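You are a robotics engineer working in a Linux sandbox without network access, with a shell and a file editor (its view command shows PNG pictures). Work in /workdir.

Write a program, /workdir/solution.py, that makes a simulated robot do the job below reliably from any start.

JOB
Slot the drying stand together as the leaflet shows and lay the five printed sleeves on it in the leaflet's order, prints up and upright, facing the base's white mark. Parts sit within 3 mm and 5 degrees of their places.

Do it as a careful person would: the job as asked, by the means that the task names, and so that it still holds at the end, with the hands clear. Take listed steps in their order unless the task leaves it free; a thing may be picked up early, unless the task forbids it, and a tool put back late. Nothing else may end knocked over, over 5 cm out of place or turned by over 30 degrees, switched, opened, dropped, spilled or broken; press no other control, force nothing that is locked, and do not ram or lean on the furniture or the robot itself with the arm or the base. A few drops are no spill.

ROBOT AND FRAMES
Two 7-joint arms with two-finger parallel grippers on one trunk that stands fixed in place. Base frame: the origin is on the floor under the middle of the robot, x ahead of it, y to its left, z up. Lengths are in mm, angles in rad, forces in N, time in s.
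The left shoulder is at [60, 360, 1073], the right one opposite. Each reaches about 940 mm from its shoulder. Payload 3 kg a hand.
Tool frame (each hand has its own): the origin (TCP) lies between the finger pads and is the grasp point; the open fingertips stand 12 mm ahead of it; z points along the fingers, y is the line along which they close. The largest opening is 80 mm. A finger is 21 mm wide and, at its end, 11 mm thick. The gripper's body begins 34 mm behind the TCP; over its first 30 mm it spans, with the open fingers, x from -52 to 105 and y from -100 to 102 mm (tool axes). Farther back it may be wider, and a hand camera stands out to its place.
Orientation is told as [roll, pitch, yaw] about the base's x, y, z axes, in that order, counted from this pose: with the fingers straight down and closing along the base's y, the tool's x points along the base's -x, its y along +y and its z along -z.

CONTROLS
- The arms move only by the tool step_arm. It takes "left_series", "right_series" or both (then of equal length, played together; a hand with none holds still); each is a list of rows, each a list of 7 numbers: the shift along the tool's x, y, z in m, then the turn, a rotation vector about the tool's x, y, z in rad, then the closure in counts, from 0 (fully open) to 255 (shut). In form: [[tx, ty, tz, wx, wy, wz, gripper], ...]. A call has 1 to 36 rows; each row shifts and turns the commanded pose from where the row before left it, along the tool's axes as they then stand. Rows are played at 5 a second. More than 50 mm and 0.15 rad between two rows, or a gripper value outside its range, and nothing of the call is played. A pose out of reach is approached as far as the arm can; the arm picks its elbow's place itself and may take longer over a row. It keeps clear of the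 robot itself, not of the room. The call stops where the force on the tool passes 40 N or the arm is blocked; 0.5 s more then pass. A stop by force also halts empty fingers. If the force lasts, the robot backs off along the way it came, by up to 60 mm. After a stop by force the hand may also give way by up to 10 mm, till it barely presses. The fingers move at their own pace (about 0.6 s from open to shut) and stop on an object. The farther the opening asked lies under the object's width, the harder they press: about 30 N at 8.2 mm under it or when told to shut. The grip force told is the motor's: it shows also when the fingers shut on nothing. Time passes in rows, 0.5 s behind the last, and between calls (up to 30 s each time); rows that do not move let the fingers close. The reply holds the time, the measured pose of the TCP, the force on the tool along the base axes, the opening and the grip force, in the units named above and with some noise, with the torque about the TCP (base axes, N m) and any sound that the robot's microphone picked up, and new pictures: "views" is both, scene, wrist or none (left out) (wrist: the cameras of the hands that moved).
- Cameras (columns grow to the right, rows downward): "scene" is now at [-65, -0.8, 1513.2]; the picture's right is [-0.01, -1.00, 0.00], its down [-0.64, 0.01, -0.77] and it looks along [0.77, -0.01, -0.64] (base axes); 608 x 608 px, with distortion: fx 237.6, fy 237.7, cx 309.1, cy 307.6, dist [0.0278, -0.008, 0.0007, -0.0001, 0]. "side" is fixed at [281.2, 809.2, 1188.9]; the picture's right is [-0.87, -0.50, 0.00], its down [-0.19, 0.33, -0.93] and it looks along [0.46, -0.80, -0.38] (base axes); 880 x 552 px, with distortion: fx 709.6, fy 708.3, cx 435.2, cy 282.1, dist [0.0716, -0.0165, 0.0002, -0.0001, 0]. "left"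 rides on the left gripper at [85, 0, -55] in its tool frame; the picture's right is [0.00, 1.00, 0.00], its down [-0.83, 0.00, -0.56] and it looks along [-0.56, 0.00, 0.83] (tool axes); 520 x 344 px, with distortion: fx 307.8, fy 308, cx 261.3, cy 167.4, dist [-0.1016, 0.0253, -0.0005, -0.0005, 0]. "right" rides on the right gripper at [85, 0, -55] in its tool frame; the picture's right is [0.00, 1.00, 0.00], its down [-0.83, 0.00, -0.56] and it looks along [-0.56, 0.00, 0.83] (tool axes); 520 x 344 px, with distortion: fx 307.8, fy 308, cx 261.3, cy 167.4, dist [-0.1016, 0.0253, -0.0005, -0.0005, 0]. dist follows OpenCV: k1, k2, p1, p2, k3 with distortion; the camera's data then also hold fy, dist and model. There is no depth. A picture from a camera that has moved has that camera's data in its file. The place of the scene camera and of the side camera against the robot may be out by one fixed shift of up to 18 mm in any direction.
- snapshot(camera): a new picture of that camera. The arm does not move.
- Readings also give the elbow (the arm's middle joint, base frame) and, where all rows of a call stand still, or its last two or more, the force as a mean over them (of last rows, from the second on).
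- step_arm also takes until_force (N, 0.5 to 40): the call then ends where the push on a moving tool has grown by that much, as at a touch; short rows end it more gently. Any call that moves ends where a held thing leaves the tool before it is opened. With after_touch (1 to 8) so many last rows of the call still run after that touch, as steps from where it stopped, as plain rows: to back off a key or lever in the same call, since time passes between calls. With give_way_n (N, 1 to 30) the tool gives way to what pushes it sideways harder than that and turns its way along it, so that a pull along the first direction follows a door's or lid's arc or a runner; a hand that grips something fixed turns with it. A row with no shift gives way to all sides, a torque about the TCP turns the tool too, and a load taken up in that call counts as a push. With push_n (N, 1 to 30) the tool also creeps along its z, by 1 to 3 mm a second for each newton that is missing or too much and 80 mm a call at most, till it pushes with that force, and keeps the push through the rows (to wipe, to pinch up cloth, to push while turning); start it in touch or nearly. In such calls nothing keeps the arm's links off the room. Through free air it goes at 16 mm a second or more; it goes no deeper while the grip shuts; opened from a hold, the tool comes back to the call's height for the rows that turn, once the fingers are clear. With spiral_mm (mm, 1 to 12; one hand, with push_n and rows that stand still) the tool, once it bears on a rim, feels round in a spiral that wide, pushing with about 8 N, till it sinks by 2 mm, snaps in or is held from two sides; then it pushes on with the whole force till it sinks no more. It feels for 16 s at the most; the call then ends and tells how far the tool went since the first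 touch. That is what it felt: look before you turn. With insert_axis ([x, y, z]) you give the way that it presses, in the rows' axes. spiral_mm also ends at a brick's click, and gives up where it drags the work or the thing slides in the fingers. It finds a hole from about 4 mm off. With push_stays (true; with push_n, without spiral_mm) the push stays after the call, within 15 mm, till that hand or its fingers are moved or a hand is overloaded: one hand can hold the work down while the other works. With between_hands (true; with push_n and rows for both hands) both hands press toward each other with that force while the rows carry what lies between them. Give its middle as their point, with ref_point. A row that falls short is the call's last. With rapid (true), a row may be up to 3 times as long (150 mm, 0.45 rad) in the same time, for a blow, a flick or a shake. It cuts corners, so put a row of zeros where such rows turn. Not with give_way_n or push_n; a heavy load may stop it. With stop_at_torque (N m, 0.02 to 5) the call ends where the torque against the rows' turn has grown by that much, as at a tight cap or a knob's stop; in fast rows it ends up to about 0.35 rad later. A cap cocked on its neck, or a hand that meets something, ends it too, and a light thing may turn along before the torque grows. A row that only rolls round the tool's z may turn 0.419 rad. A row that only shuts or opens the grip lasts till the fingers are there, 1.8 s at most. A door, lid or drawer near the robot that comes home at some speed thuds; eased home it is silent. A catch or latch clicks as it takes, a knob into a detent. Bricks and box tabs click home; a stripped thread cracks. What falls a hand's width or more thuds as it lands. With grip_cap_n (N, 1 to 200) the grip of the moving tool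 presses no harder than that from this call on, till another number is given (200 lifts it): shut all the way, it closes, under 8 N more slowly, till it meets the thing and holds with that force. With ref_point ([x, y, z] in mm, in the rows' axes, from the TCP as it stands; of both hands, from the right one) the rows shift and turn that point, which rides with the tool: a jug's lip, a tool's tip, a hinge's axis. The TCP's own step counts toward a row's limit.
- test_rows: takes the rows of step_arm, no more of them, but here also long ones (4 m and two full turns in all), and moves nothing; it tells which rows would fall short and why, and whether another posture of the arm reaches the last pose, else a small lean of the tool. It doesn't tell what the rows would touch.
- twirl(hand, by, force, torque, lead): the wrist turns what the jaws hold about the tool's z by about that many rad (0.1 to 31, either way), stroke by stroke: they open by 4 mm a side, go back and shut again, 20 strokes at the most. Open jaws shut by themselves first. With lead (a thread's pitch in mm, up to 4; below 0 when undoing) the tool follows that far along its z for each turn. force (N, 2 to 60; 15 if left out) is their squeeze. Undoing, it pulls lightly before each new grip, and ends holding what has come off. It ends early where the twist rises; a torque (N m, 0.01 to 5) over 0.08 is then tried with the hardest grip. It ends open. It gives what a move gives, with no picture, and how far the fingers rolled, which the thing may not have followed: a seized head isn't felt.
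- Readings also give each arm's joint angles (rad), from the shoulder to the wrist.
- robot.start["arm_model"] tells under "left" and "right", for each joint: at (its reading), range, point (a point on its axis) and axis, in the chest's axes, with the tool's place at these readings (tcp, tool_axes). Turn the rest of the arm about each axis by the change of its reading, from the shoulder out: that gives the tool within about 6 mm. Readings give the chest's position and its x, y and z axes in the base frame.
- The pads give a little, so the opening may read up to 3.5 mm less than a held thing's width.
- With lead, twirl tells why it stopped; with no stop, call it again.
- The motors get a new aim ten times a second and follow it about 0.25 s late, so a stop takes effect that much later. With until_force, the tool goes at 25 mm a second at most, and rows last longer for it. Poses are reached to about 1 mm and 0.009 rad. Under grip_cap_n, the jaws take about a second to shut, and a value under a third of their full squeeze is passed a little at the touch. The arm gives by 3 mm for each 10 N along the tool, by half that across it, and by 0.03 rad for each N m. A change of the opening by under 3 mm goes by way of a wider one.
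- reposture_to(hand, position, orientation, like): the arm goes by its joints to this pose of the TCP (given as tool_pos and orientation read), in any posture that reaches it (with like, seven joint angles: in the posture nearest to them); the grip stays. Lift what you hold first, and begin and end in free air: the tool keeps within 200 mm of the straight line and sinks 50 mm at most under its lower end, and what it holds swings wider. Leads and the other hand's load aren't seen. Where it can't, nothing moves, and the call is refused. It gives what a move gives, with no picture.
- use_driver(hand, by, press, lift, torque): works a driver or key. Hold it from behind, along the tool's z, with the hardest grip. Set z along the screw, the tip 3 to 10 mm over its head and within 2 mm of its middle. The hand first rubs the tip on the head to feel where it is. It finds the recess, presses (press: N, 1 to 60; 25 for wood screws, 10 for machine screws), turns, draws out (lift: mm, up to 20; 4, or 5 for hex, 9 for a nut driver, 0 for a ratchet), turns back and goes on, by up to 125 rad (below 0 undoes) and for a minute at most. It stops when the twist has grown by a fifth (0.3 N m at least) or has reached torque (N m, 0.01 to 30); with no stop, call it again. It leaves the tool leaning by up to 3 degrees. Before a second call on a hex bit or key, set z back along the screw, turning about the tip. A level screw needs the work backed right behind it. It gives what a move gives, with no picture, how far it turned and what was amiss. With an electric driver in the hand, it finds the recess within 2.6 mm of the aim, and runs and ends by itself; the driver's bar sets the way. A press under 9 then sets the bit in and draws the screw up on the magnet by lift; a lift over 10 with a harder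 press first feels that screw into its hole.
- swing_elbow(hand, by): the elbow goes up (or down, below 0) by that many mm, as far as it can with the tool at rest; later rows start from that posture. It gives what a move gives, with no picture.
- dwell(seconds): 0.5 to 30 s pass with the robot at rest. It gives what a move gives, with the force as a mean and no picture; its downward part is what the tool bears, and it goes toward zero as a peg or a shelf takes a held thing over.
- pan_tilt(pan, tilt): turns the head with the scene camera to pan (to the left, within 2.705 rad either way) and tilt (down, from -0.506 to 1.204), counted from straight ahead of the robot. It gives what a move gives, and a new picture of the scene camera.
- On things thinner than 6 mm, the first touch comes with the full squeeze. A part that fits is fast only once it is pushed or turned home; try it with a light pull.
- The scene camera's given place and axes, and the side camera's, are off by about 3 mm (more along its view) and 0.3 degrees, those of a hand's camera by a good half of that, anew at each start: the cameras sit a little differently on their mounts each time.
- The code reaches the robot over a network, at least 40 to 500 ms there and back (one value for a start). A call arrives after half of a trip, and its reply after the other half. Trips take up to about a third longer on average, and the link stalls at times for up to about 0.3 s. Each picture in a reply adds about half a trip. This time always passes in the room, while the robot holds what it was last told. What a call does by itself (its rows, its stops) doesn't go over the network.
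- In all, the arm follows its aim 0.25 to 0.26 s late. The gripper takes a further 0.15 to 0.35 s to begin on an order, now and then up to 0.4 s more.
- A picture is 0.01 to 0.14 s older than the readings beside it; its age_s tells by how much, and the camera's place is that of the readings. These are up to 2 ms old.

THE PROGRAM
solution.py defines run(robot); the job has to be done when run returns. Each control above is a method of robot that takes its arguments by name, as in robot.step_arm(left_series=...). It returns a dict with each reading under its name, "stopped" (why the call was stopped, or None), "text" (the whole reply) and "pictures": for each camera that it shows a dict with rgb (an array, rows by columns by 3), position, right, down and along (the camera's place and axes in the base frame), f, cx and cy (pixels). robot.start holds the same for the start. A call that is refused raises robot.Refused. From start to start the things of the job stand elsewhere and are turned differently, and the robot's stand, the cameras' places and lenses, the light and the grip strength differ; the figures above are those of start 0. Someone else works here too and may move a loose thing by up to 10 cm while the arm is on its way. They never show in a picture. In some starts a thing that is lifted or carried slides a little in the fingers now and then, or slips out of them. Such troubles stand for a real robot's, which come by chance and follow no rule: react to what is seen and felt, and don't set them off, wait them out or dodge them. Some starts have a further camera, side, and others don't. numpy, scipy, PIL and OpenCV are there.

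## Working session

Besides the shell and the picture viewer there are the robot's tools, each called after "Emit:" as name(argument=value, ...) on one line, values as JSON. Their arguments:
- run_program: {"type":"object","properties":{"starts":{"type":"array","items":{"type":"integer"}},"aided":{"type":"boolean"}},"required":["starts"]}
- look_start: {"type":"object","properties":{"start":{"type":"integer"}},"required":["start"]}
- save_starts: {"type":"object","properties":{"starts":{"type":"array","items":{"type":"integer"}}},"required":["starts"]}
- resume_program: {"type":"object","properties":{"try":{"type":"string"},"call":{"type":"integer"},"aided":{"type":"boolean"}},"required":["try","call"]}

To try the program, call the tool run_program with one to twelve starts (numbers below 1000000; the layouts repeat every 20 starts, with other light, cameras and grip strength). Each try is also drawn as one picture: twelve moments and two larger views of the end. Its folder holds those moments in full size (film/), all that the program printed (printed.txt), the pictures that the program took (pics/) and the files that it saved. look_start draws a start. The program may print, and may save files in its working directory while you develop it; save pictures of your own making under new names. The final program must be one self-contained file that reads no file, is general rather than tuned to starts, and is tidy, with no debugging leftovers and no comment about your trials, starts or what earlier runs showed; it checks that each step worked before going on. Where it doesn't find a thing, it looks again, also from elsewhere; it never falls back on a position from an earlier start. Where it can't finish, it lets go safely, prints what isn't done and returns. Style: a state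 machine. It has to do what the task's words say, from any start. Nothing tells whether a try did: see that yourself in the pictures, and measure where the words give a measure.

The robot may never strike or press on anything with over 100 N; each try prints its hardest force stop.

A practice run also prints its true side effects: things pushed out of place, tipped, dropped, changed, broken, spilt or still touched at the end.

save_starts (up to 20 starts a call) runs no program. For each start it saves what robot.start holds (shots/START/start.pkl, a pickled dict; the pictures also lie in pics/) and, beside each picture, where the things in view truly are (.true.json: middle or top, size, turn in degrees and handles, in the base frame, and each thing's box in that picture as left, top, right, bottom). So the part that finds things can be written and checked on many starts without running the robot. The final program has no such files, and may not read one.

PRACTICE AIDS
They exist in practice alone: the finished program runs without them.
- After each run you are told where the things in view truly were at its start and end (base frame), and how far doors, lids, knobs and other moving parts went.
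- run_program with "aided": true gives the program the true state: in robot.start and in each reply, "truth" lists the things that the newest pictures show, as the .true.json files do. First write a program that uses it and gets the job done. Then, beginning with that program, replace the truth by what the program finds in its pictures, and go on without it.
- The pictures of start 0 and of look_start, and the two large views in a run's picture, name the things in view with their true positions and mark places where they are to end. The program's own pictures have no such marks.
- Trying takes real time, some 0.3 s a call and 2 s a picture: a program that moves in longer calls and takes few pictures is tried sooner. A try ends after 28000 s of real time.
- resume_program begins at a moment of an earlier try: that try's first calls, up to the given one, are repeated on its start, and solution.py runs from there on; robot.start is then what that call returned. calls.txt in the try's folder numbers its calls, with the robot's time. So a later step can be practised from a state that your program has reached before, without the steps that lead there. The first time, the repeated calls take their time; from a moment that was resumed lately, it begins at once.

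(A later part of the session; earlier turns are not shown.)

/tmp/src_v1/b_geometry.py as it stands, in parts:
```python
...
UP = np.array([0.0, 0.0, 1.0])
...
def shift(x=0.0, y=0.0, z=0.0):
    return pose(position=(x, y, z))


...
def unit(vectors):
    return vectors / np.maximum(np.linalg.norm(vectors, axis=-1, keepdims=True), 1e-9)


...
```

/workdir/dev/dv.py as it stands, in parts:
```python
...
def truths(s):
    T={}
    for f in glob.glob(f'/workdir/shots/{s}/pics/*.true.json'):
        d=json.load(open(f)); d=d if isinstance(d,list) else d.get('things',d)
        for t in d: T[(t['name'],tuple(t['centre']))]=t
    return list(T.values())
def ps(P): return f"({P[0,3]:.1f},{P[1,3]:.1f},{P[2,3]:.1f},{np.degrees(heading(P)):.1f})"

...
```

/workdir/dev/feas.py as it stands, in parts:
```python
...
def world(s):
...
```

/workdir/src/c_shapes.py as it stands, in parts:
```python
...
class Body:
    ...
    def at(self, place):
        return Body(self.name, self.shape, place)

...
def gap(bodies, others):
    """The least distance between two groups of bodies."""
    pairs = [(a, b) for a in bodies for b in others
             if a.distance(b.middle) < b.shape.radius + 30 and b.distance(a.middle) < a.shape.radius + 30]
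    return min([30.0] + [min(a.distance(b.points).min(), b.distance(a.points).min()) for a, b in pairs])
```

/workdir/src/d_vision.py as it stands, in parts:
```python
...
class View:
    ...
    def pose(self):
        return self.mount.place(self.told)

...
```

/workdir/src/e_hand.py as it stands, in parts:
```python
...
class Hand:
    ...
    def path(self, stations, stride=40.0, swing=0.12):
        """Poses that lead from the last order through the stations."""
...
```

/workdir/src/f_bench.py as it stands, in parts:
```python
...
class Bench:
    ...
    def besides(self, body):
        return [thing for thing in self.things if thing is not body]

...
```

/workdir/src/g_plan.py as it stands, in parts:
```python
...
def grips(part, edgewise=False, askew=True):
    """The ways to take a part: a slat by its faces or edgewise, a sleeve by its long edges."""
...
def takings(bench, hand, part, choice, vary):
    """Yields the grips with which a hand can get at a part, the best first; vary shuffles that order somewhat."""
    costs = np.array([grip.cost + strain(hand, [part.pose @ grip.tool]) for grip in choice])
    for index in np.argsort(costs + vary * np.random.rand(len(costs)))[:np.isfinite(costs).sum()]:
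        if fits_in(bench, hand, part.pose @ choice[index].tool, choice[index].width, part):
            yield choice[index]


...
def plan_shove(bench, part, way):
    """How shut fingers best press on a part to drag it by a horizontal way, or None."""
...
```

```bash
cd /workdir && cat src/g_plan.py
```

```text
# ---------------------------------------------------------------------------- planning

# A grip: the tool's pose in the part's frame before and after the fingers shut, the part's width between them,
# their opening on the way in, and how far they reach over the part.
Grip = namedtuple("Grip", "cost tool held span width overlap")
# A plan: the goal is the part's pose in the base's frame.  With no place, the part is held out for the other hand.
Plan = namedtuple("Plan", "hand grip place goal")
Shove = namedtuple("Shove", "hand part tool way")
HALF_TURN = turn("z", np.pi)
LAYING_TILT = np.radians(8)
HOVER = 30.0


class Place:
    """Where a part belongs: its possible poses in the base's frame, and how far it sinks in on its way there."""

    def __init__(self, name, poses, depth):
        self.name, self.poses, self.depth = name, poses, depth
        self.shape, self.part = SLATS.get(name, SLEEVE), None

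    def nearest_pose(self, base, part):
        return min((base.pose @ goal for goal in self.poses), key=lambda goal: apart(goal, part.pose)[1])

    def miss(self, base, part):
        """How far a part is off this place, along and about its own axes."""
        middle = shift(*part.shape.middle)
        return to_twist(inverse(self.nearest_pose(base, part) @ middle) @ part.pose @ middle)

    def takes(self, base, part):
        miss = self.miss(base, part)
        return part.name == self.name and np.linalg.norm(miss[:3]) < 2.4 and np.linalg.norm(miss[3:]) < 0.07


def slat_places():
    steps = (("bearer", [shift(0, y, -TAB_DEPTH) for y in SLOTS], TAB_DEPTH),
             ("rail", [shift(x, 0, 8) @ turn("z", np.pi / 2) for x in (-70, 70)], 28.0),
             ("guard", [shift(x, 0, 8) @ turn("z", np.pi / 2) for x in (-133, 133)], 28.0))
    return [Place(name, [spot] if name == "rail" else [spot, spot @ HALF_TURN], depth)
            for name, spots, depth in steps for spot in spots]


def sleeve_places(order):
    return [Place(name, [shift(0, valley, 8 + VALLEY_HEIGHT) @ turn("x", SLOPE) @ shift(y=SLEEVE.high[1])], 22.0)
            for name, valley in zip(order, VALLEYS)]


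def let_go_pose(goal, shape):
    """Where a part is let go.  A sleeve is held a little flatter than its slope, which keeps the palm off the stand."""
    if shape is not SLEEVE:
        return goal
    edge = shift(y=SLEEVE.high[1])
    return goal @ shift(y=0.7) @ edge @ turn("x", -LAYING_TILT) @ inverse(edge)


def grip_sites(part, edgewise):
    """Yields where the fingers can take a part: a frame on its surface, the width and height of what comes
    between them, and the depths that the TCP may go to."""
    shape = part.shape
    if shape is SLEEVE:
        for x in (0, 16, -15, 31, -30, 46, -45):
            yield shift(x, 0, 3), 44.0, 3.0, (-1.5, -4, -7.5)
    elif edgewise:
        face = np.sign(part.pose[2, 1])
        for x in (72, -78, 126, -126, 22, -28) if shape is RAIL else (48, -48, 80, -80, 115, -115):
            bottom, top = shape.section(x, 16)
            frame = shift(x, face * SLAT_THICKNESS / 2, (bottom + top) / 2) @ turn("x", -face * np.pi / 2)
            yield frame, top - bottom, SLAT_THICKNESS, (0, -4.5, -7)
    else:
        for x in VALLEYS[:-1] - 17 if shape is RAIL else range(-45, 46, 15):
            yield shift(x, 0, shape.section(x, 16)[1]), SLAT_THICKNESS, 24.0, (10, 7, 4, 0)


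def grips(part, edgewise=False, askew=True):
    """The ways to take a part: a slat by its faces or edgewise, a sleeve by its long edges."""
    found = []
    for site, span, height, depths in grip_sites(part, edgewise):
        rights_it = span < height
        upright = np.degrees(np.arctan2(-(part.pose @ site)[2, 1], (part.pose @ site)[2, 2]))
        limit = (40 if rights_it else 16) * askew
        rolls = np.unique(4 * np.round(np.clip([0, -8, 8, upright / 2, upright], -limit, limit) / 4))
        for depth, tilt, roll, flip in itertools.product(depths, (0, -7, 7, -14, 14, -21, 21), rolls, (0, np.pi)):
            sine, cosine = np.sin(np.radians(abs(roll))), np.cos(np.radians(roll))
            overlap = 12 + depth - (0 if rights_it else span / 2 * sine)
            stance = turn("y", np.radians(tilt)) @ turn("z", flip) @ FINGERS_DOWN
            tool = site @ shift(z=-depth) @ turn("x", np.radians(roll)) @ stance
            # A sleeve is best taken with a ring of its print under the hand's camera.
            off_centre = abs(site[0, 3] - (16 if part.shape is SLEEVE and tool[0, 0] > 0 else 0))
            if overlap > 3 and (part.pose @ tool)[2, 2] < -0.45:
                found.append(Grip(0.4 * off_centre + abs(tilt) + 1.5 * abs(roll) - 2 * depth, tool,
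                                  site @ shift(z=-depth) @ stance if rights_it else tool, span,
                                  span * cosine + height * sine + (6 if rights_it else 9), overlap))
    return found


def fits_in(bench, hand, tool, width, part):
    """Whether the hand has room at a pose, where only its fingers may touch the part or the table."""
    solids = gripper(tool, width)
    lowest = [solid.points[:, 2].min() - bench.table for solid in solids]
    return (min(lowest[:2]) > -2 and min(lowest[2:]) > 22 and gap(solids[2:], [part]) > 2
            and gap(solids, bench.besides(part)) > 1.2 and bench.roomy(hand, tool, tool[:3, 3]))


def strain(hand, tools):
    """A cost for poses near the limits of the arm; infinite beyond them."""
    slack = min(hand.slack(raised(tool, by)) for tool in tools for by in (0, 110))
    spins = [abs(hand.attitude(tool)[0] + hand.side * np.pi / 4) for tool in tools]
    return 0.3 * max(30 - slack, 0) + sum(spins) if slack > 0 else np.inf


def takings(bench, hand, part, choice, vary):
    """Yields the grips with which a hand can get at a part, the best first; vary shuffles that order somewhat."""
    costs = np.array([grip.cost + strain(hand, [part.pose @ grip.tool]) for grip in choice])
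    for index in np.argsort(costs + vary * np.random.rand(len(costs)))[:np.isfinite(costs).sum()]:
        if fits_in(bench, hand, part.pose @ choice[index].tool, choice[index].width, part):
            yield choice[index]


def deliveries(bench, hand, part, place, giver=(), vary=0):
    """Yields the plans by which a hand takes a part to a place; giver: the solids of a hand that holds it out."""
    for grip in takings(bench, hand, part, grips(part, askew=not giver), vary):
        if gap(gripper(part.pose @ grip.tool, grip.width), giver) > 8:
            rests = [part.at(bench.base.pose @ let_go_pose(goal, part.shape)) for goal in place.poses]
            for cost, index in sorted((strain(hand, [rest.pose @ grip.held]), index) for index, rest in enumerate(rests)):
                solids = gripper(rests[index].pose @ grip.held, grip.span + 9)
                if np.isfinite(cost) and gap(solids, bench.besides(part)) > 1.2:
                    yield Plan(hand, grip, place, place.poses[index])


def passes(bench, hand, part, places, vary=0):
    """Yields the plans by which a hand takes a slat that lies flat and holds it out for the other hand."""
    for grip in itertools.islice(takings(bench, hand, part, grips(part, edgewise=True), vary), 12):
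        for lean in (45, 60):
            frame = bench.level(bench.base.middle, 175) @ turn("x", -hand.side * np.radians(lean))
            turned = max((frame @ turn("z", spin) @ FINGERS_DOWN @ inverse(grip.held) for spin in (0, np.pi)),
                         key=lambda place: place[2, 2])
            offer = pose(turned[:3, :3], frame[:3, 3]) @ shift(*-part.shape.middle)
            giver, before = gripper(offer @ grip.held, grip.width), part.pose
            part.pose = offer
            works = hand.slack(offer @ grip.held) > 0 and any(
                next(deliveries(bench, bench.other(hand), part, place, giver), None) for place in places)
            part.pose = before
            if works:
                yield Plan(hand, grip, None, inverse(bench.base.pose) @ offer)


def first_in_reach(bench, part, plans):
    """The first of these plans that the arm confirms it can follow."""
    for plan in itertools.islice(plans, 12):
        ends = part.pose @ plan.grip.tool, bench.base.pose @ let_go_pose(plan.goal, part.shape) @ plan.grip.held
        bench.park(bench.other(plan.hand))
        if plan.hand.can_follow([raised(tool, by) for tool in ends for by in (110, 0, 110)]):
            debug.say("plan", part.name, plan.hand.name, "pass" if plan.place is None else "", "grip", plan.grip.tool[:3, 3].round(1), plan.grip.tool[:3, :3][:, [0, 2]].T.round(2).tolist(), round(plan.grip.width), "slack", [round(plan.hand.slack(t)) for t in ends])  # dbg
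            return plan
    return None


def plan_watch(bench, hand, tools):
    """Poses from which the other hand sees this one's part well while it works at the given poses, the best first."""
    watcher, options = bench.other(hand), []
    target = raised(tools[0] @ hand.hold, 20) @ shift(*hand.load.shape.middle)
    enough = (0, 0.1, 0.75) if hand.load.shape is SLEEVE else (0, 0.5, 0)
    busy = np.vstack([hand.balls(tool) for tool in tools])
    for azimuth, elevation, distance in itertools.product(np.radians(range(-180, 180, 15)), (32, 42, 55), (260, 310, 380)):
        tool = vantage(target[:3, 3], azimuth, np.radians(elevation), distance)
        if bench.roomy(watcher, tool, target[:3, 3]) and ball_gap(watcher.balls(tool), busy) > 45:
            squareness = np.minimum(np.abs((tool @ CAMERA)[:3, 2] @ tools[0][:3, :3]), enough).sum()
            options.append((distance / 400 - 3 * squareness + apart(tool, watcher.home)[0] / 500, tool))
    return [tool for _, tool in sorted(options, key=lambda option: option[0])]


def plan_shove(bench, part, way):
    """How shut fingers best press on a part to drag it by a horizontal way, or None."""
    options = []
    for hand, x, lean, spin in itertools.product(bench.hands, (0, -50, 50), (0, 15, 30), range(0, 360, 30)):
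        spot = apply(part.pose, part.shape.middle + [x, 0, 0])
        column = spot + np.outer(np.arange(0, 40, 0.5), UP)
        tip = shift(*column[np.argmax(part.distance(column) > 0)]) @ turn("z", hand.bearing(spot))
        tool = tip @ turn("y", -np.radians(lean)) @ turn("z", np.radians(spin)) @ FINGERS_DOWN @ shift(z=-12)
        options.append((abs(x) + lean + strain(hand, [tool, shift(*way) @ tool]), Shove(hand, part, tool, way)))
    for cost, shove in sorted(options, key=lambda option: option[0]):
        tools = [shift(*way * share) @ shove.tool for share in (0, 0.5, 1)]
        if np.isfinite(cost) and all(fits_in(bench, shove.hand, raised(tool, 3), 0, part) for tool in tools):
            bench.park(bench.other(shove.hand))
            if shove.hand.can_follow([raised(tools[0], 110), *tools]):
                return shove
    return None


def plan_clearing(bench, part, vary):
    """A shove that brings a part to where a hand can take it, or first gets another part out of its way."""
    start, along = part.pose, unit(part.pose[:3, 0] * [1, 1, 0])
    ways = [length * way for way in (along, -along, np.cross(along, UP), -np.cross(along, UP)) for length in (30, 50, 70, 95)]
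    for way in sorted(ways, key=lambda way: np.linalg.norm(way) + 0.3 * way[0] + vary * np.random.rand()):
        swept = [part.at(shift(*way * share + 3 * UP) @ start) for share in (0.33, 0.67, 1)]
        struck = [thing for thing in bench.besides(part) if gap(swept, [thing]) < -1]
        if any(thing not in bench.loose or thing.shape is not SLEEVE for thing in struck):
            continue
        # The part is tried out at its new place, with what lies in its way moved along.
        for body in [part] + struck:
            body.pose = shift(*way) @ body.pose
        choice = grips(part, askew=False) + (grips(part, edgewise=True, askew=False) if part.name in SLATS else [])
        works = any(next(takings(bench, hand, part, choice, 0), None) for hand in bench.hands)
        for body in [part] + struck:
            body.pose = shift(*-way) @ body.pose
        shove = works and plan_shove(bench, max([part] + struck, key=lambda body: body.middle @ way), way)
        if shove:
            return shove
    return None


def needed_draw(hand, base, places):
    """How far the stand has to come toward the robot for a hand to reach these places."""
    def in_reach(place, draw):
        rests = [Body(place.name, place.shape, shift(-draw) @ base @ goal) for goal in place.poses]
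        return any(hand.slack(rest.pose @ grip.held) > 8 for rest in rests for grip in grips(rest, askew=False)
                   if grip.overlap > 18)

    return next((draw for draw in range(0, 100, 15) if all(in_reach(place, draw) for place in places)), 0)
```

```bash
cd /workdir && cat src/h_job.py src/z_debug.py
```

```text
# ---------------------------------------------------------------------------- the job

State = Enum("State", "SURVEY CALIBRATE READ CHOOSE FIND PLAN SHOVE PICK CARRY ALIGN SEAT CHECK REVIEW RECOVER LEAVE DONE")
HEAD_LOOKS = ((0.0, 0.75), (0.3, 0.8), (-0.3, 0.8), (0.0, 0.55), (0.0, 1.0))
PATIENCE = 12


class Job:
    """Each state is a method that does its step, checks it and returns the next state."""

    def __init__(self, robot):
        self.bench = Bench(robot)
        self.places = []
        self.part = self.route = self.push = None
        self.origin = None    # where the part in hand was picked up
        self.lost = None      # a part whose pose is not known any more, and the spots where it may be
        self.drawn = 0.0      # how far the stand has been drawn toward the robot
        self.setbacks = 0

    def run(self):
        state = State.SURVEY
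        while state is not State.DONE:
            debug.state(self, state)  # dbg
            try:
                state = getattr(self, state.name.lower())()
            except (Setback, self.bench.robot.Refused) as setback:
                print(f"{state.name.lower()}: {setback}")
                debug.say("SETBACK", setback)  # dbg
                self.setbacks += 1
                state = State.DONE if state is State.LEAVE else State.RECOVER if self.setbacks < PATIENCE else State.LEAVE
        missing = [place.name for place in self.places if place.part is None] if self.places else ["everything"]
        print("not done: " + ", ".join(missing) if missing else "all done")

    @property
    def step(self):
        """The empty places of the leaflet's first unfinished step."""
        empty = [place for place in self.places if place.part is None]
        return [place for place in empty if place.name == empty[0].name]

    @property
    def goal(self):
        """Where the part is to be let go."""
        return self.bench.base.pose @ let_go_pose(self.route.goal, self.part.shape)

    def tool_over_goal(self, height):
        return raised(self.goal, height) @ inverse(self.route.hand.hold)

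    def lose(self, part, *spots):
        self.bench.loose.remove(part)
        self.lost = part, spots or [part.middle]

    def survey(self):
        for pan, tilt in HEAD_LOOKS:
            view = self.bench.overview(pan, tilt)
            if self.bench.spot_base(view) and self.bench.spot_leaflet(view):
                return State.READ if self.places else State.CALIBRATE
        raise Setback("the base and the leaflet are not to be seen")

    def calibrate(self):
        if not self.bench.calibrate():
            raise Setback("the hands' views of the base do not agree")
        return State.READ

    def read(self):
        order = self.bench.read_leaflet()
        if not order:
            raise Setback("the leaflet cannot be read")
        self.places, self.setbacks = slat_places() + sleeve_places(order), 0
        return State.CHOOSE

    def choose(self):
        """Ticks off what sits in its place and turns to the next step."""
        bench = self.bench
        for place, part in itertools.product(self.step, list(bench.loose)):
            if place.takes(bench.base, part):
                part.pose, place.part, self.setbacks = place.nearest_pose(bench.base, part), part, 0
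                bench.loose.remove(part)
                bench.fixed.append(part)
                return State.CHOOSE
        if not self.step:
            return State.REVIEW
        return State.PLAN if not self.lost and self.waiting() else State.FIND

    def waiting(self):
        return [part for part in self.bench.loose if part.name == self.step[0].name]

    def find(self):
        bench, name = self.bench, self.step[0].name
        if self.lost:
            part, spots = self.lost
            if any(bench.seek(part, spot) for spot in spots):
                self.lost = None
                return State.CHOOSE
        for spot in bench.hints(name, bench.overview(*HEAD_LOOKS[self.setbacks % len(HEAD_LOOKS)])):
            found = bench.inspect(name, spot)
            middle = np.mean([part.middle for part in found] or [spot], axis=0)
            if np.linalg.norm(middle - spot) > 50:
                bench.inspect(name, middle)
            if self.waiting():
                self.lost = None
                return State.CHOOSE
        raise Setback(f"no {name} is to be seen")

    def plan(self):
        bench, vary = self.bench, 8 * self.setbacks
        part = self.part = min(self.waiting(), key=lambda part: np.linalg.norm(part.middle - bench.base.middle))
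        miss = self.step[0].miss(bench.base, part)
        if part.shape is SLEEVE and np.linalg.norm(miss[1:3]) < 2 and np.linalg.norm(miss[3:]) < 0.07:
            self.push = plan_shove(bench, part, -miss[0] * unit(part.pose[:3, 0] * [1, 1, 0]))
            if self.push and self.setbacks < 4:
                return State.SHOVE
        giver = next((hand for hand in bench.hands if hand.load is part), None)
        hands = [bench.other(giver)] if giver else bench.nearest_first(part.middle)
        solids = gripper(giver.tool, giver.opening + 9) if giver else []
        options = [deliveries(bench, hand, part, place, solids, vary) for hand in hands
                   for place in sorted(self.step, key=lambda place: -np.linalg.norm(
                       place.nearest_pose(bench.base, part)[:3, 3] - hand.shoulder))]
        if part.name in SLATS and not giver:
            options += [passes(bench, hand, part, self.step, vary) for hand in hands]
        for plans in options:
            route = first_in_reach(bench, part, plans)
            if route:
                self.route = route
                return State.PICK
        self.push = None if giver else plan_clearing(bench, part, vary)
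        if not self.push:
            raise Setback(f"the {part.name} cannot be taken to its place")
        return State.SHOVE

    def shove(self):
        hand, part, tool, way = self.push
        debug.say("shove", hand.name, part.name, way.round(1), debug.ps(tool))  # dbg
        hand.width = 0
        self.setbacks += 1
        self.bench.travel(hand, raised(tool, 25))
        self.lose(part, part.middle + way)
        if not hand.feel(raised(tool, -12), 3):
            raise Setback(f"the {part.name} is not under the fingers")
        hand.play(hand.path([shift(*way) @ hand.aim], 6), push_n=4, insert_axis=list(-hand.aim[2, :3]))
        hand.move(raised(hand.aim, 30), stride=10)
        part.pose = shift(*way) @ part.pose
        return State.FIND if self.setbacks < PATIENCE else State.LEAVE

    def pick(self):
        bench, part, (hand, grip, _, _) = self.bench, self.part, self.route
        giver = bench.other(hand) if bench.other(hand).load is part else None
        hand.width = grip.width
        if giver:
            bench.park(hand)
            hand.move(part.pose @ grip.tool @ shift(z=-140))
        bench.travel(hand, part.pose @ grip.tool @ shift(z=-60))
        view = bench.look(hand)
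        found, share = best_fit([view], part, [part.pose], [1, 1, 0.5, 0.01, 0.003, 0.01], bench.besides(part), (4, 3, 2))
        debug.say("pick", part.name, debug.ps(found.pose), round(share, 2))  # dbg
        debug.show("pick", [view], [found], bench.besides(part))  # dbg
        if share < 0.5:
            if not giver:
                self.lose(part)
            raise Setback(f"the {part.name} is not where it was")
        part.pose = found.pose
        tool = part.pose @ grip.tool
        hand.settle(tool @ shift(z=-grip.overlap - 4), within=1.0)
        if hand.feel(tool, 5) and apply(inverse(hand.tool), tool[:3, 3])[2] > grip.overlap - 2:
            raise Setback(f"the fingers have met something beside the {part.name}")
        hand.grasp(part, grip)
        if not hand.holding:
            raise Setback(f"the fingers have missed the {part.name}")
        if giver:
            giver.release(giver.opening + 12)
            giver.move(giver.aim @ shift(z=-30), giver.aim @ shift(z=-130), stride=15)
        else:
            self.origin = found.pose
            hand.move(raised(hand.aim, 25), stride=8)
        return State.CARRY

    def carry(self):
        """Takes the part over its goal, and the other hand to where it can watch."""
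        bench, (hand, _, place, _) = self.bench, self.route
        tools = [self.tool_over_goal(height) for height in ((0, 110, place.depth + HOVER) if place else (0,))]
        bench.travel(hand, tools[-1])
        watcher = bench.other(hand)
        watcher.width = 80
        for tool in plan_watch(bench, hand, tools)[self.setbacks:]:
            stations = bench.route(watcher, tool)
            if not bench.crowded(watcher, stations) and watcher.can_follow(stations):
                watcher.move(*stations)
                return State.ALIGN
        raise Setback("the other hand finds no place to watch from")

    def align(self):
        bench, part, hand = self.bench, self.part, self.route.hand
        views = [bench.look(bench.other(hand)), bench.look(hand)]
        debug.dump("align", views, part=part)  # dbg
        if not hand.holding or not bench.measure_hold(hand, views):
            raise Setback(f"the {part.name} is not to be made out in the fingers")
        if self.route.place is None:
            debug.show("offer", views, [part], bench.besides(part))  # dbg
            return State.PLAN
        before = bench.base.pose
        if not bench.follow_stand(views):
            raise Setback("the base is not to be made out")
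        debug.show("align", views, [part, bench.base], bench.besides(part))  # dbg
        return State.SEAT if apart(before, bench.base.pose)[0] < 8 else State.CARRY

    def seat(self):
        part, (hand, grip, place, _) = self.part, self.route
        if hand.feel(self.tool_over_goal(place.depth + 4), 5, stride=5):
            raise Setback(f"the {part.name} has met something above its place")
        hand.settle(self.tool_over_goal(place.depth + 3), within=0.8)
        debug.say("over", debug.tw(inverse(self.goal) @ part.pose))  # dbg
        hand.feel(self.tool_over_goal(0.3 if part.shape is SLEEVE else -2.5), 4 if part.shape is SLEEVE else 8)
        debug.say("down", debug.tw(inverse(self.goal) @ part.pose))  # dbg
        if part.pose[2, 3] - self.goal[2, 3] > 3 and part.shape is not SLEEVE and hand.holding:
            hand.play([hand.aim] * 4, push_n=10, spiral_mm=2.5, insert_axis=list(-hand.aim[2, :3]))
            debug.say("spiral", debug.tw(inverse(self.goal) @ part.pose))  # dbg
        if part.pose[2, 3] - self.goal[2, 3] > 3 and hand.holding:
            raise Setback(f"the {part.name} does not go in")
        if part.name in SLATS and hand.holding:
            self.draw_stand(hand)
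        hand.release(grip.span + (9 if part.shape is SLEEVE else 6))
        hand.move(hand.aim @ shift(z=-25), stride=10)
        return State.CHECK

    def draw_stand(self, hand):
        """By a slat just seated, draws the stand nearer while places are out of reach, and then puts it back."""
        bench = self.bench
        empty = [place for place in self.places if place.part is None and place.name in SLATS]
        change = needed_draw(hand, shift(self.drawn) @ bench.base.pose, empty) - self.drawn
        if change:
            debug.say("draw", change)  # dbg
            watcher = bench.other(hand)
            watcher.move(raised(shift(-max(change, 0)) @ watcher.aim, 20))
            self.drawn += change
            bench.move_stand(shift(-change) @ bench.base.pose)
            hand.move(shift(-change) @ hand.aim, stride=5)

    def check(self):
        bench, part, (hand, _, place, goal) = self.bench, self.part, self.route
        hand.width = 80
        hand.move(raised(hand.aim, 85))
        views = [bench.look(bench.other(hand)), bench.look(hand)]
        released, part.pose = part.pose, bench.base.pose @ goal
        bench.follow_stand(views)
        debug.dump("check", views, part=part)  # dbg
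        found, share = best_fit(views, part, [bench.base.pose @ goal, released], [3, 3, 3, 0.05, 0.03, 0.03],
                                bench.besides(part), reaches=(5, 4, 3, 2, 2))
        part.pose = found.pose
        debug.say("check", part.name, debug.tw(from_twist(place.miss(bench.base, part))), round(share, 2))  # dbg
        debug.show("check", views, [part, bench.base], bench.things)  # dbg
        if share < 0.6 or not place.takes(bench.base, part):
            self.lose(part)
            raise Setback(f"the {part.name} is not seen to sit in its place")
        return State.CHOOSE

    def review(self):
        """Looks the finished stand over, and takes up again whatever has come out of its place."""
        bench = self.bench
        views = bench.views_of(bench.level(bench.base.middle, 45)[:3, 3], 3)
        if not bench.follow_stand(views):
            raise Setback("the stand is not to be made out")
        debug.dump("review", views)  # dbg
        for place in self.places:
            part = place.part
            found, share = best_fit(views, part, [part.pose], [2, 2, 2, 0.03, 0.02, 0.02], bench.besides(part))
            debug.say("review", part.name, debug.tw(from_twist(place.miss(bench.base, found))), round(share, 2), round(agreement(views, found, bench.besides(part))[1]))  # dbg
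            if gone(views, found, bench.besides(part)) or (share > 0.7 and not place.takes(bench.base, found)):
                bench.fixed.remove(part)
                place.part, self.lost = None, (part, [part.middle])
                raise Setback(f"the {part.name} has come out of its place")
        return State.LEAVE

    def recover(self):
        """Backs the hands away from the work and takes the job up where it can go on."""
        bench, part = self.bench, self.part
        holder = next((hand for hand in bench.hands if hand.holding), None)
        for hand in bench.hands:
            if hand is not holder:
                if hand.load is not None and holder is None and part in bench.loose:
                    # A fall is noticed a little late, so the part lies rather back along its way.
                    back = (self.origin[:3, 3] if self.origin is not None else part.middle) - part.middle
                    self.lose(part, *[part.middle + unit(back) * min(by, np.linalg.norm(back)) for by in (100, 260, -30)])
                hand.release(min(max(hand.width, hand.opening + 6), 80))
                if apart(hand.tool, hand.home)[0] > 20:
                    hand.move(hand.aim @ shift(z=-35), stride=10)
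        if holder is None:
            return State.CHOOSE if self.places else State.SURVEY
        if holder is not self.route.hand:
            self.route = Plan(holder, None, None, inverse(bench.base.pose) @ part.pose)
        else:
            holder.move(raised(holder.aim, 30), stride=10)
        bench.park(bench.other(holder))
        return State.CARRY

    def leave(self):
        """Puts a part that is still held back where it came from, and takes the hands away."""
        for hand in self.bench.hands:
            if hand.holding:
                tool = self.origin @ inverse(hand.hold)
                self.bench.travel(hand, raised(tool, 30))
                hand.feel(raised(tool, -3), 4)
            hand.release(min(max(hand.width, hand.opening + 6), 80))
        for hand in self.bench.hands:
            self.bench.park(hand)
        return State.DONE


def run(robot):
    debug.begin(robot)  # dbg
    Job(robot).run()


class Debug:
    def __init__(s): s.f = None; s.n = 0; s.last = {}; s.job = None; s.calls = 0
    def begin(s, robot):
        import time
        s.f = open('log.txt', 'w', buffering=1); s.robot = robot; s.t0 = time.time(); s.last = robot.start
        np.set_printoptions(suppress=True, linewidth=250, precision=3, legacy='1.25')
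        for name in ('step_arm', 'snapshot', 'test_rows', 'pan_tilt', 'dwell'):
            def wrapped(f=getattr(robot, name), name=name, **k):
                if name == 'step_arm': s.sabotage(k)
                r = f(**k); s.calls += 1
                for h in ('left', 'right'):
                    if h + '_elbow' in r and abs(r[h + '_elbow'][1]) > s.wide + 10: s.wide = abs(r[h + '_elbow'][1]); s.say('  ELBOW', h, r[h + '_elbow'])
                if 'truth' in r and r['truth']: s.note(r['truth'])
                if name == 'step_arm': s.last = r
                if name == 'test_rows' and 'every row' not in r['text']: s.say('test_rows', r['text'][:200])
                return r
            setattr(robot, name, wrapped)
    true = []; seen = {}; wide = 400; fresh = False; rng = None; DROP = 0.0; dropped = None
    def sabotage(s, k):
        if not s.DROP or s.now is not State.CARRY or not s.fresh: return
        if s.rng is None: s.rng = np.random.default_rng(int(abs(s.robot.start['left_tool_pos'][0] * 10 + s.robot.start['right_force'][0] * 1000))); s.dropped = set(); s.first = s.rng.integers(0, 9)
        hand = s.job.route.hand; rows = k.get(hand.name + '_series'); n = len(s.job.bench.fixed)
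        if not rows or len(rows) < 5: return
        s.fresh = False
        if n < s.first or n in s.dropped or (s.dropped and s.rng.random() > s.DROP): return
        s.dropped.add(n); at = int(s.rng.integers(0, len(rows) - 2)); s.say('INJECT', s.job.part.name, at, len(rows))
        rows += [[0.] * 6 + rows[0][6:] for _ in range(6)]
        for row in rows[at:at + 3]: row[6] = max(int((80 - hand.opening - 5) * 255 / 80), 0)
        del rows[at + 7:]
    def dump(s, tag, views, part=None, spot=None):
        if not s.f: return
        import pickle
        b = s.job.bench; P = lambda bodies: [(x.name, x.pose) for x in bodies]
        pics = [({k: v for k, v in w.picture.items() if k != 'rgb'}, cv2.imencode('.png', np.uint8(w.picture['rgb']))[1], [h.mount for h in b.hands].index(w.mount), P(w.blockers)) for w in views]
        pickle.dump(dict(pics=pics, readings={k: v for k, v in b.hands[0].readings.items() if k != 'pictures'}, base=b.base.pose, leaflet=b.leaflet.pose, fixed=P(b.fixed), loose=P(b.loose),
                         hands=[(h.mount.bias, h.mount.seat, h.hold, h.span, h.width, h.load is not None) for h in b.hands], part=part and (part.name, part.pose), spot=spot, truth=s.true), open(f'd{s.calls:04d}_{tag}.pkl', 'wb'))
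    def note(s, truth):
        s.true = truth
        for t in truth:
            old = s.seen.setdefault(t['name'], [])
            if old and s.calls > 40 and min(np.linalg.norm(np.array(t['centre']) - c) for c in old) > 2.5: s.say('  NEW', s.calls, t['name'], t['centre'], t.get('yaw'), t.get('tilt'))
            old.append(np.array(t['centre']))
    def say(s, *a):
        if s.f: print('  ', *a, file=s.f)
        else: print('  ', *a)
    def ps(s, P): return f"({P[0,3]:.1f},{P[1,3]:.1f},{P[2,3]:.1f}|{np.degrees(heading(P)):.1f},{np.degrees(np.arccos(min(1,P[2,2]))):.1f})"
    def tw(s, P): t = to_twist(P); return f"[{t[0]:.2f} {t[1]:.2f} {t[2]:.2f}|{np.degrees(t[3]):.2f} {np.degrees(t[4]):.2f} {np.degrees(t[5]):.2f}]"
    def state(s, job, state):
        import time
        s.job = job; s.now = state
        if state is State.CARRY: s.fresh = True
        print(f"{state.name} {job.step[0].name if job.step else ''} call={s.calls} t={s.last['t']} wall={time.time()-s.t0:.0f}", file=s.f)
    def played(s, hand, poses, options, reply):
        T = hand.tool; e = T[:3, 3] - poses[-1][:3, 3]; r = np.degrees(Rotation.from_matrix(T[:3, :3] @ poses[-1][:3, :3].T).as_rotvec())
        s.say(f"  #{s.calls} {hand.name} n={len(poses)-1} to {poses[-1][:3,3].round(1)} err {e.round(1)} {r.round(2)} F{hand.force} open {hand.opening} g{reply[hand.name+'_gripper_force']}", options or '', reply['stopped'] or '', reply['text'][:330].split('\n')[0] if 'push_n' in options else '', reply.get('sound') or '')
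    def truth(s, tag, body):
        c = body.middle
        near = sorted(s.true, key=lambda t: np.linalg.norm(np.array(t['centre']) - c))[:1]
        for t in near: s.say('truth', tag, t['name'], t['centre'], t['yaw'], t.get('tilt'), 'mine', c.round(1), s.ps(body.pose))
    def save(s, tag, im):
        s.n += 1
        cv2.imwrite(f'd{s.calls:04d}_{tag}.jpg', im[..., ::-1], [cv2.IMWRITE_JPEG_QUALITY, 88])
    def page(s, page, score, order):
        s.say('page', score, order); s.save('page', cv2.resize(page.clip(0, 255).astype(np.uint8), None, fx=3, fy=3))
    def show(s, tag, views, bodies, others=()):
        ims = []; scale = 1.5
        for view in views:
            im = cv2.resize((255 * (view.rgb / 255) ** 0.8).astype(np.uint8), None, fx=scale, fy=scale, interpolation=cv2.INTER_CUBIC)
            for b in bodies:
                idx, tr = visible_edges(view, b, [o for o in list(bodies) + list(others) if o.shape is not b.shape or apart(o.pose, b.pose)[0] > 8])
                if not len(idx): continue
                px, n = edge_pixels(view, b, idx); off, st = nearest_edges(view, px, n, 2)
                for p, o, q, t in zip(px, off, st, tr):
                    c = (0, 255, 0) if abs(o) < 0.9 and q > view.faint else (255, 0, 0) if q > view.faint else (0, 80, 255)
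                    cv2.circle(im, tuple(int(v) for v in np.round(((p + .5) * scale - .5) * 8)), 9 if t > .5 else 4, c, -1, cv2.LINE_AA, 3)
            ims.append(im[::-1, ::-1] if view.size[0] == 520 else im)
        if ims:
            if len(ims) > 2: ims += [ims[0] * 0] * (len(ims) % 2); s.save(tag, np.vstack([np.hstack(ims[i:i + 2]) for i in range(0, len(ims), 2)]))
            else: s.save(tag, np.hstack(ims))


debug = Debug()
```

```bash
cd /workdir && cat dev/dv.py dev/feas.py dev/build.py dev/ed.py dev/exp.py dev/st.py
```

```text
import sys, json, pickle, glob, os
from PIL import Image
src=''.join(open(f).read() for f in sorted(glob.glob('/workdir/src/[a-z]_*.py')))
exec(compile(src,'core','exec'))
np.set_printoptions(suppress=True,linewidth=200,precision=3)
def loadpic(path):
    path=path.replace('.png','').replace('.json','')
    d=json.load(open(path+'.json')); d['rgb']=np.array(Image.open(path+'.png').convert('RGB')); return d
def overlay(view,bodies,others=(),scale=2,rot=True):
    im=cv2.resize((255*(view.rgb/255)**0.8).astype(np.uint8),None,fx=scale,fy=scale,interpolation=cv2.INTER_CUBIC)
    for b in bodies:
        idx,tr=visible_edges(view,b,list(bodies)+list(others))
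        if not len(idx): continue
        px,n=edge_pixels(view,b,idx); off,st=nearest_edges(view,px,n,2)
        for p,o,s,t in zip(px,off,st,tr):
            c=(0,255,0) if abs(o)<0.9 and s>view.faint else (255,0,0) if s>view.faint else (0,80,255)
            cv2.circle(im,tuple(np.round(((p+.5)*scale-.5)*8).astype(int)),9 if t>.5 else 4,c,-1,cv2.LINE_AA,3)
    return np.ascontiguousarray(im[::-1,::-1]) if rot and view.size[0]==520 else im
def sheet(ims,cols,out='/workdir/dev/m.png'):
    h=max(i.shape[0] for i in ims);w=max(i.shape[1] for i in ims)
    M=np.zeros((h*((len(ims)+cols-1)//cols),w*cols,3),np.uint8)
    for k,i in enumerate(ims): M[(k//cols)*h:(k//cols)*h+i.shape[0],(k%cols)*w:(k%cols)*w+i.shape[1]]=i
    Image.fromarray(M).save(out)

R0=np.diag([-1.,1,-1]); _a=np.arctan2(0.5633,0.8263)
CAM=pose(np.array([[0,1,0],[-np.cos(_a),0,-np.sin(_a)],[-np.sin(_a),0,np.cos(_a)]]).T,[85,0,-55])
def toolpose(r,h): return pose(Rotation.from_euler('xyz',r[h+'_orientation']).as_matrix()@R0,r[h+'_tool_pos'])
def calib(s):
    D=pickle.load(open(f'/workdir/runs/007_start{s}/calib.pkl','rb')); T=D['truth']; V={}
    t=[t for t in T if t['name']=='stand base'][0]
    base=Body('base',BASE,shift(*t['centre'][:2],767)@turn('z',np.radians(t['yaw'])))
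    M={h:Mount() for h in('left','right','scene')}; dd={'left':[],'right':[]}
    for e in D['log']:
        h=e['cam']
        if h=='scene': V['scene']=[View(e['pic'],M[h])]; continue
        tool=toolpose(e['read'],h); v=View(e['pic'],M[h],gripper(tool,e['read'][h+'_opening'])[:2]); V.setdefault(e['tag'],[]).append(v); n=tool@CAM
        dd[h].append(np.r_[v.told[:3,3]-n[:3,3],Rotation.from_matrix(v.told[:3,:3]@n[:3,:3].T).as_rotvec()])
    for h in dd: M[h].bias=from_twist(np.mean(dd[h],0))
    fit(V['base'],{base:[10,10,10,0,0,0.1]},mounts=[M['left'],M['right']],reaches=(8,6,4,3,2,2))
    return V,base,T
def truths(s):
    T={}
    for f in glob.glob(f'/workdir/shots/{s}/pics/*.true.json'):
        d=json.load(open(f)); d=d if isinstance(d,list) else d.get('things',d)
        for t in d: T[(t['name'],tuple(t['centre']))]=t
    return list(T.values())
def ps(P): return f"({P[0,3]:.1f},{P[1,3]:.1f},{P[2,3]:.1f},{np.degrees(heading(P)):.1f})"

class FakeRobot:
    Refused=KeyError
    def __init__(s,r): s.start=r
    def test_rows(s,**k): return {'text':'every row is in reach'}
def restore(path):
    D=pickle.load(open(path,'rb')); b=Bench(FakeRobot(D['readings'])); b.park=lambda h:None
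    SH=dict(SLATS,finger=FINGER,palm=PALM,wrist=WRIST,box=HAND_BOX,camera=HAND_CAMERA)
    B=lambda L:[Body(n,SH.get(n,SLEEVE),p) for n,p in L]
    b.base.pose=D['base']; b.leaflet=Body('leaflet',LEAFLET,D['leaflet']); b.fixed=B(D['fixed']); b.loose=B(D['loose'])
    part=None
    if D['part']: part=next((p for p in b.loose if np.allclose(p.pose,D['part'][1])),B([D['part']])[0])
    for h,(bias,seat,hold,span,width,load) in zip(b.hands,D['hands']):
        h.mount.bias,h.mount.seat,h.hold,h.span,h.width=bias,seat,hold,span,width; h.load=part if load else None
    views=[View(dict(p,rgb=cv2.imdecode(png,1)),b.hands[m].mount,B(bl)) for p,png,m,bl in D['pics']]
    debug.true=D['truth']; debug.save=lambda tag,im:Image.fromarray(im).save('/workdir/dev/m.png')
    return b,views,part,D
import sys,time; sys.path.insert(0,'dev')
from dv import *
debug.say=lambda *a:None
def world(s):
    T=truths(s); job=Job(FakeRobot(pickle.load(open(f'/workdir/shots/{s}/start.pkl','rb')))); b=job.bench; b.park=lambda h:None
    for t in T:
        n=t['name']; P=shift(*t['centre'][:2])@turn('z',np.radians(t.get('yaw') or 0))
        if n=='stand base': b.base.pose=shift(z=767)@P
        for k in SLATS:
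            if k in n: b.loose.append(Body(k,SLATS[k],shift(z=747.8)@P))
        if 'printed' in n: b.loose.append(Body(n.split()[0],SLEEVE,shift(z=758)@P))
    job.places=slat_places()+sleeve_places('blue red purple green orange'.split())
    return job,b
if __name__=='__main__':
  for s in map(int,sys.argv[1:]):
    job,b=world(s); out=[]; t0=time.time()
    while job.choose() is not State.REVIEW:
        if job.choose() is State.CHOOSE: continue
        if not job.step: break
        try: st=job.plan()
        except Setback as e: out.append('XX'); break
        if st is State.SHOVE: p=job.push; p.part.pose=shift(*p.way)@p.part.pose; out.append(f'shove {p.part.name} {p.way.round()}'); continue
        r=job.route; g=r.grip.tool
        out.append(f"{r.hand.name[0]}{g[0,3]:.0f}/{np.degrees(np.arcsin(g[0,2])):.0f}/{np.degrees(np.arcsin(g[1,2])):.0f}:{r.hand.slack(b.base.pose@let_go_pose(r.goal,job.part.shape)@g):.0f}")
        if job.part.name in SLATS:
            ch=needed_draw(r.hand,shift(job.drawn)@b.base.pose,[p for p in job.places if p.part is None and p.name in SLATS])-job.drawn
            if ch: job.drawn+=ch; b.move_stand(shift(-ch)@b.base.pose); out.append(f'draw{ch}')
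        job.part.pose=b.base.pose@r.goal
    print(s,f'{time.time()-t0:.0f}s',' '.join(out),flush=True)
import glob,sys
final=len(sys.argv)>1 and sys.argv[1]=='final'
s=''.join(open(f).read() for f in sorted(glob.glob('/workdir/src/[a-%s]_*.py'%('y' if final else 'z'))))
if final: s=''.join(l for l in s.splitlines(True) if not l.rstrip().endswith('# dbg'))
compile(s,'solution.py','exec'); open('/workdir/solution.py','w').write(s); print(len(s.splitlines()),'lines')
def sub(f,*pairs):
    p='/workdir/src/'+f; s=open(p).read()
    for a,b in zip(pairs[::2],pairs[1::2]):
        assert s.count(a)==1,(f,s.count(a),a[:80])
        s=s.replace(a,b)
    open(p,'w').write(s)
def between(f,a,b,new):
    p='/workdir/src/'+f; s=open(p).read()
    assert s.count(a)==1,(f,s.count(a),a); i=s.index(a); j=s.index(b,i+len(a)) if b else len(s)
    open(p,'w').write(s[:i]+new+s[j:])
import glob,sys
s=''.join(open(f).read() for f in sorted(glob.glob('/workdir/src/[a-z]_*.py')))
s+='\n\n'+open(sys.argv[1]).read()
compile(s,'solution.py','exec'); open('/workdir/solution.py','w').write(s)
import sys
from PIL import Image
fs=[Image.open(f) for f in sys.argv[1:]]
M=Image.new('RGB',(max(f.width for f in fs),sum(f.height for f in fs)));y=0
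for f in fs: M.paste(f,(0,y)); y+=f.height
M.save('/workdir/dev/m.png')
```

```bash
cd /workdir && cat > /tmp/t0.py <<'EOF'
import sys; sys.path.insert(0,'dev')
from feas import *
job,b=world(0)
for p in b.loose: print(p.name, ps(p.pose))
for t in truths(0): print(t['name'],t['centre'],t.get('size'),t.get('yaw'))
b.loose=[p for p in b.loose if p.name in ('purple','green','orange')]
part=[p for p in b.loose if p.name=='purple'][0]
along=unit(part.pose[:3,0]*[1,1,0])
for way in [l*w for w in (along,-along,np.cross(along,UP),-np.cross(along,UP)) for l in (30,50,70,95)]:
    swept = [part.at(shift(*way * share + 3 * UP) @ part.pose) for share in (0.33, 0.67, 1)]
    struck = [thing for thing in b.besides(part) if gap(swept, [thing]) < -1]
    for body in [part]+struck: body.pose=shift(*way)@body.pose
    works=[next(takings(b,h,part,grips(part,askew=False),0),None) is not None for h in b.hands]
    for body in [part]+struck: body.pose=shift(*-way)@body.pose
    sh=plan_shove(b,max([part] + struck, key=lambda body: body.middle @ way),way) if any(works) else None
    print(way.round(),[s.name for s in struck],works,sh and (sh.hand.name,sh.part.name))
EOF
python3 /tmp/t0.py
```

```text
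bearer (762.0,274.0,747.8,0.0)
bearer (762.0,238.0,747.8,0.0)
bearer (762.0,202.0,747.8,0.0)
rail (762.0,346.0,747.8,0.0)
guard (762.0,418.0,747.8,0.0)
rail (762.0,310.0,747.8,0.0)
guard (762.0,382.0,747.8,0.0)
orange (842.0,-330.0,758.0,-93.0)
green (639.0,-318.0,758.0,-93.0)
purple (910.0,-333.0,758.0,-93.0)
red (775.0,-326.0,758.0,-93.0)
blue (707.0,-322.0,758.0,-93.0)
stand base [730.0, -9.0, 753.0] [296.0, 270.0, 27.0] -4.0
cross bearer [762.0, 274.0, 772.0] [296.0, 9.0, 48.0] 0.0
cross bearer [762.0, 238.0, 772.0] [296.0, 9.0, 48.0] 0.0
cross bearer [762.0, 202.0, 772.0] [296.0, 9.0, 48.0] 0.0
toothed rail [762.0, 346.0, 776.0] [270.0, 9.0, 56.0] 0.0
side guard [762.0, 418.0, 776.0] [270.0, 9.0, 56.0] 0.0
toothed rail [762.0, 310.0, 776.0] [270.0, 9.0, 56.0] 0.0
side guard [762.0, 382.0, 776.0] [270.0, 9.0, 56.0] 0.0
orange printed sleeve [842.0, -330.0, 759.0] [250.0, 44.0, 3.0] -93.0
green printed sleeve [639.0, -318.0, 759.0] [250.0, 44.0, 3.0] -93.0
purple printed sleeve [910.0, -333.0, 759.0] [250.0, 44.0, 3.0] -93.0
red printed sleeve [775.0, -326.0, 759.0] [250.0, 44.0, 3.0] -93.0
blue printed sleeve [707.0, -322.0, 759.0] [250.0, 44.0, 3.0] -93.0
sleeve board [775.0, -326.0, 749.0] [260.0, 340.0, 18.0] -93.0
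slat board [762.0, 310.0, 749.0] [260.0, 320.0, 19.0] -90.0
[ -2. -30.   0.] [] [False, False] None
[ -3. -50.   0.] [] [False, False] None
[ -4. -70.   0.] [] [False, False] None
[ -5. -95.   0.] [] [False, False] None
[ 2. 30. -0.] [] [False, False] None
[ 3. 50. -0.] [] [False, False] None
[ 4. 70. -0.] [] [False, False] None
[ 5. 95. -0.] [] [False, False] None
[-30.   2.   0.] [] [False, False] None
[-50.   3.   0.] [] [False, False] None
[-70.   4.   0.] [] [False, True] None
[-95.   5.   0.] [] [False, False] None
[30. -2. -0.] [] [False, False] None
[50. -3. -0.] [] [False, False] None
[70. -4. -0.] [] [False, False] None
[95. -5. -0.] [] [False, False] None
```

View /workdir/start0/pics/000_scene.png

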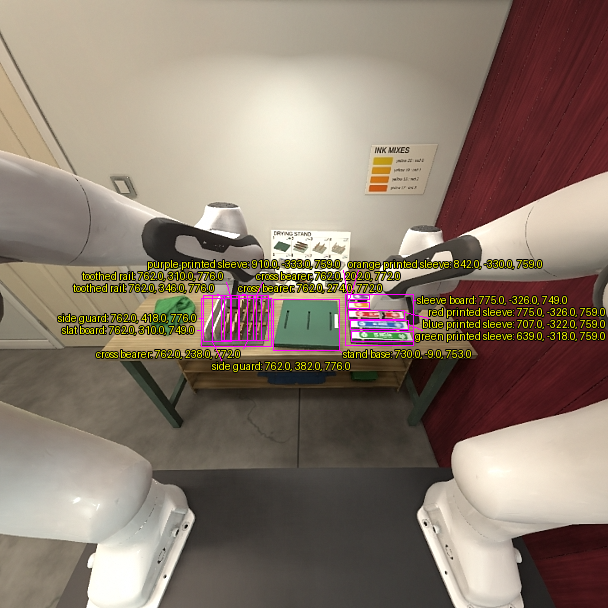

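```bash
cd /workdir && python3 - <<'EOF'
import sys; sys.path.insert(0,'dev'); from ed import *
sub('g_plan.py','''shift(*way * share + 3 * UP) @ start) for share in (0.33, 0.67, 1)]
        struck = [thing for thing in bench.besides(part) if gap(swept, [thing]) < -1]''','''shift(*way * share + 1.5 * UP) @ start) for share in (0.33, 0.67, 1)]
        struck = [thing for thing in bench.besides(part) if gap(swept, [thing]) < -0.4]''')
EOF
time python3 dev/feas.py 0
```

```text
0 22s l-30/0/0:6 draw75.0 l0/0/0:91 l0/0/0:132 l18/-0/0:39 l18/-0/0:164 l-30/14/0:2 l0/0/0:208 draw-75.0 r16/-0/0:8 r16/-0/0:34 shove orange [-70.   4.   0.] shove purple [-70.   4.   0.] r16/-0/0:58 r16/-0/0:78 r16/-0/0:96
real	0m22.119s
user	0m22.256s
sys	0m0.048s
```

```bash
cd /workdir && python3 dev/build.py
```

```text
1614 lines
```

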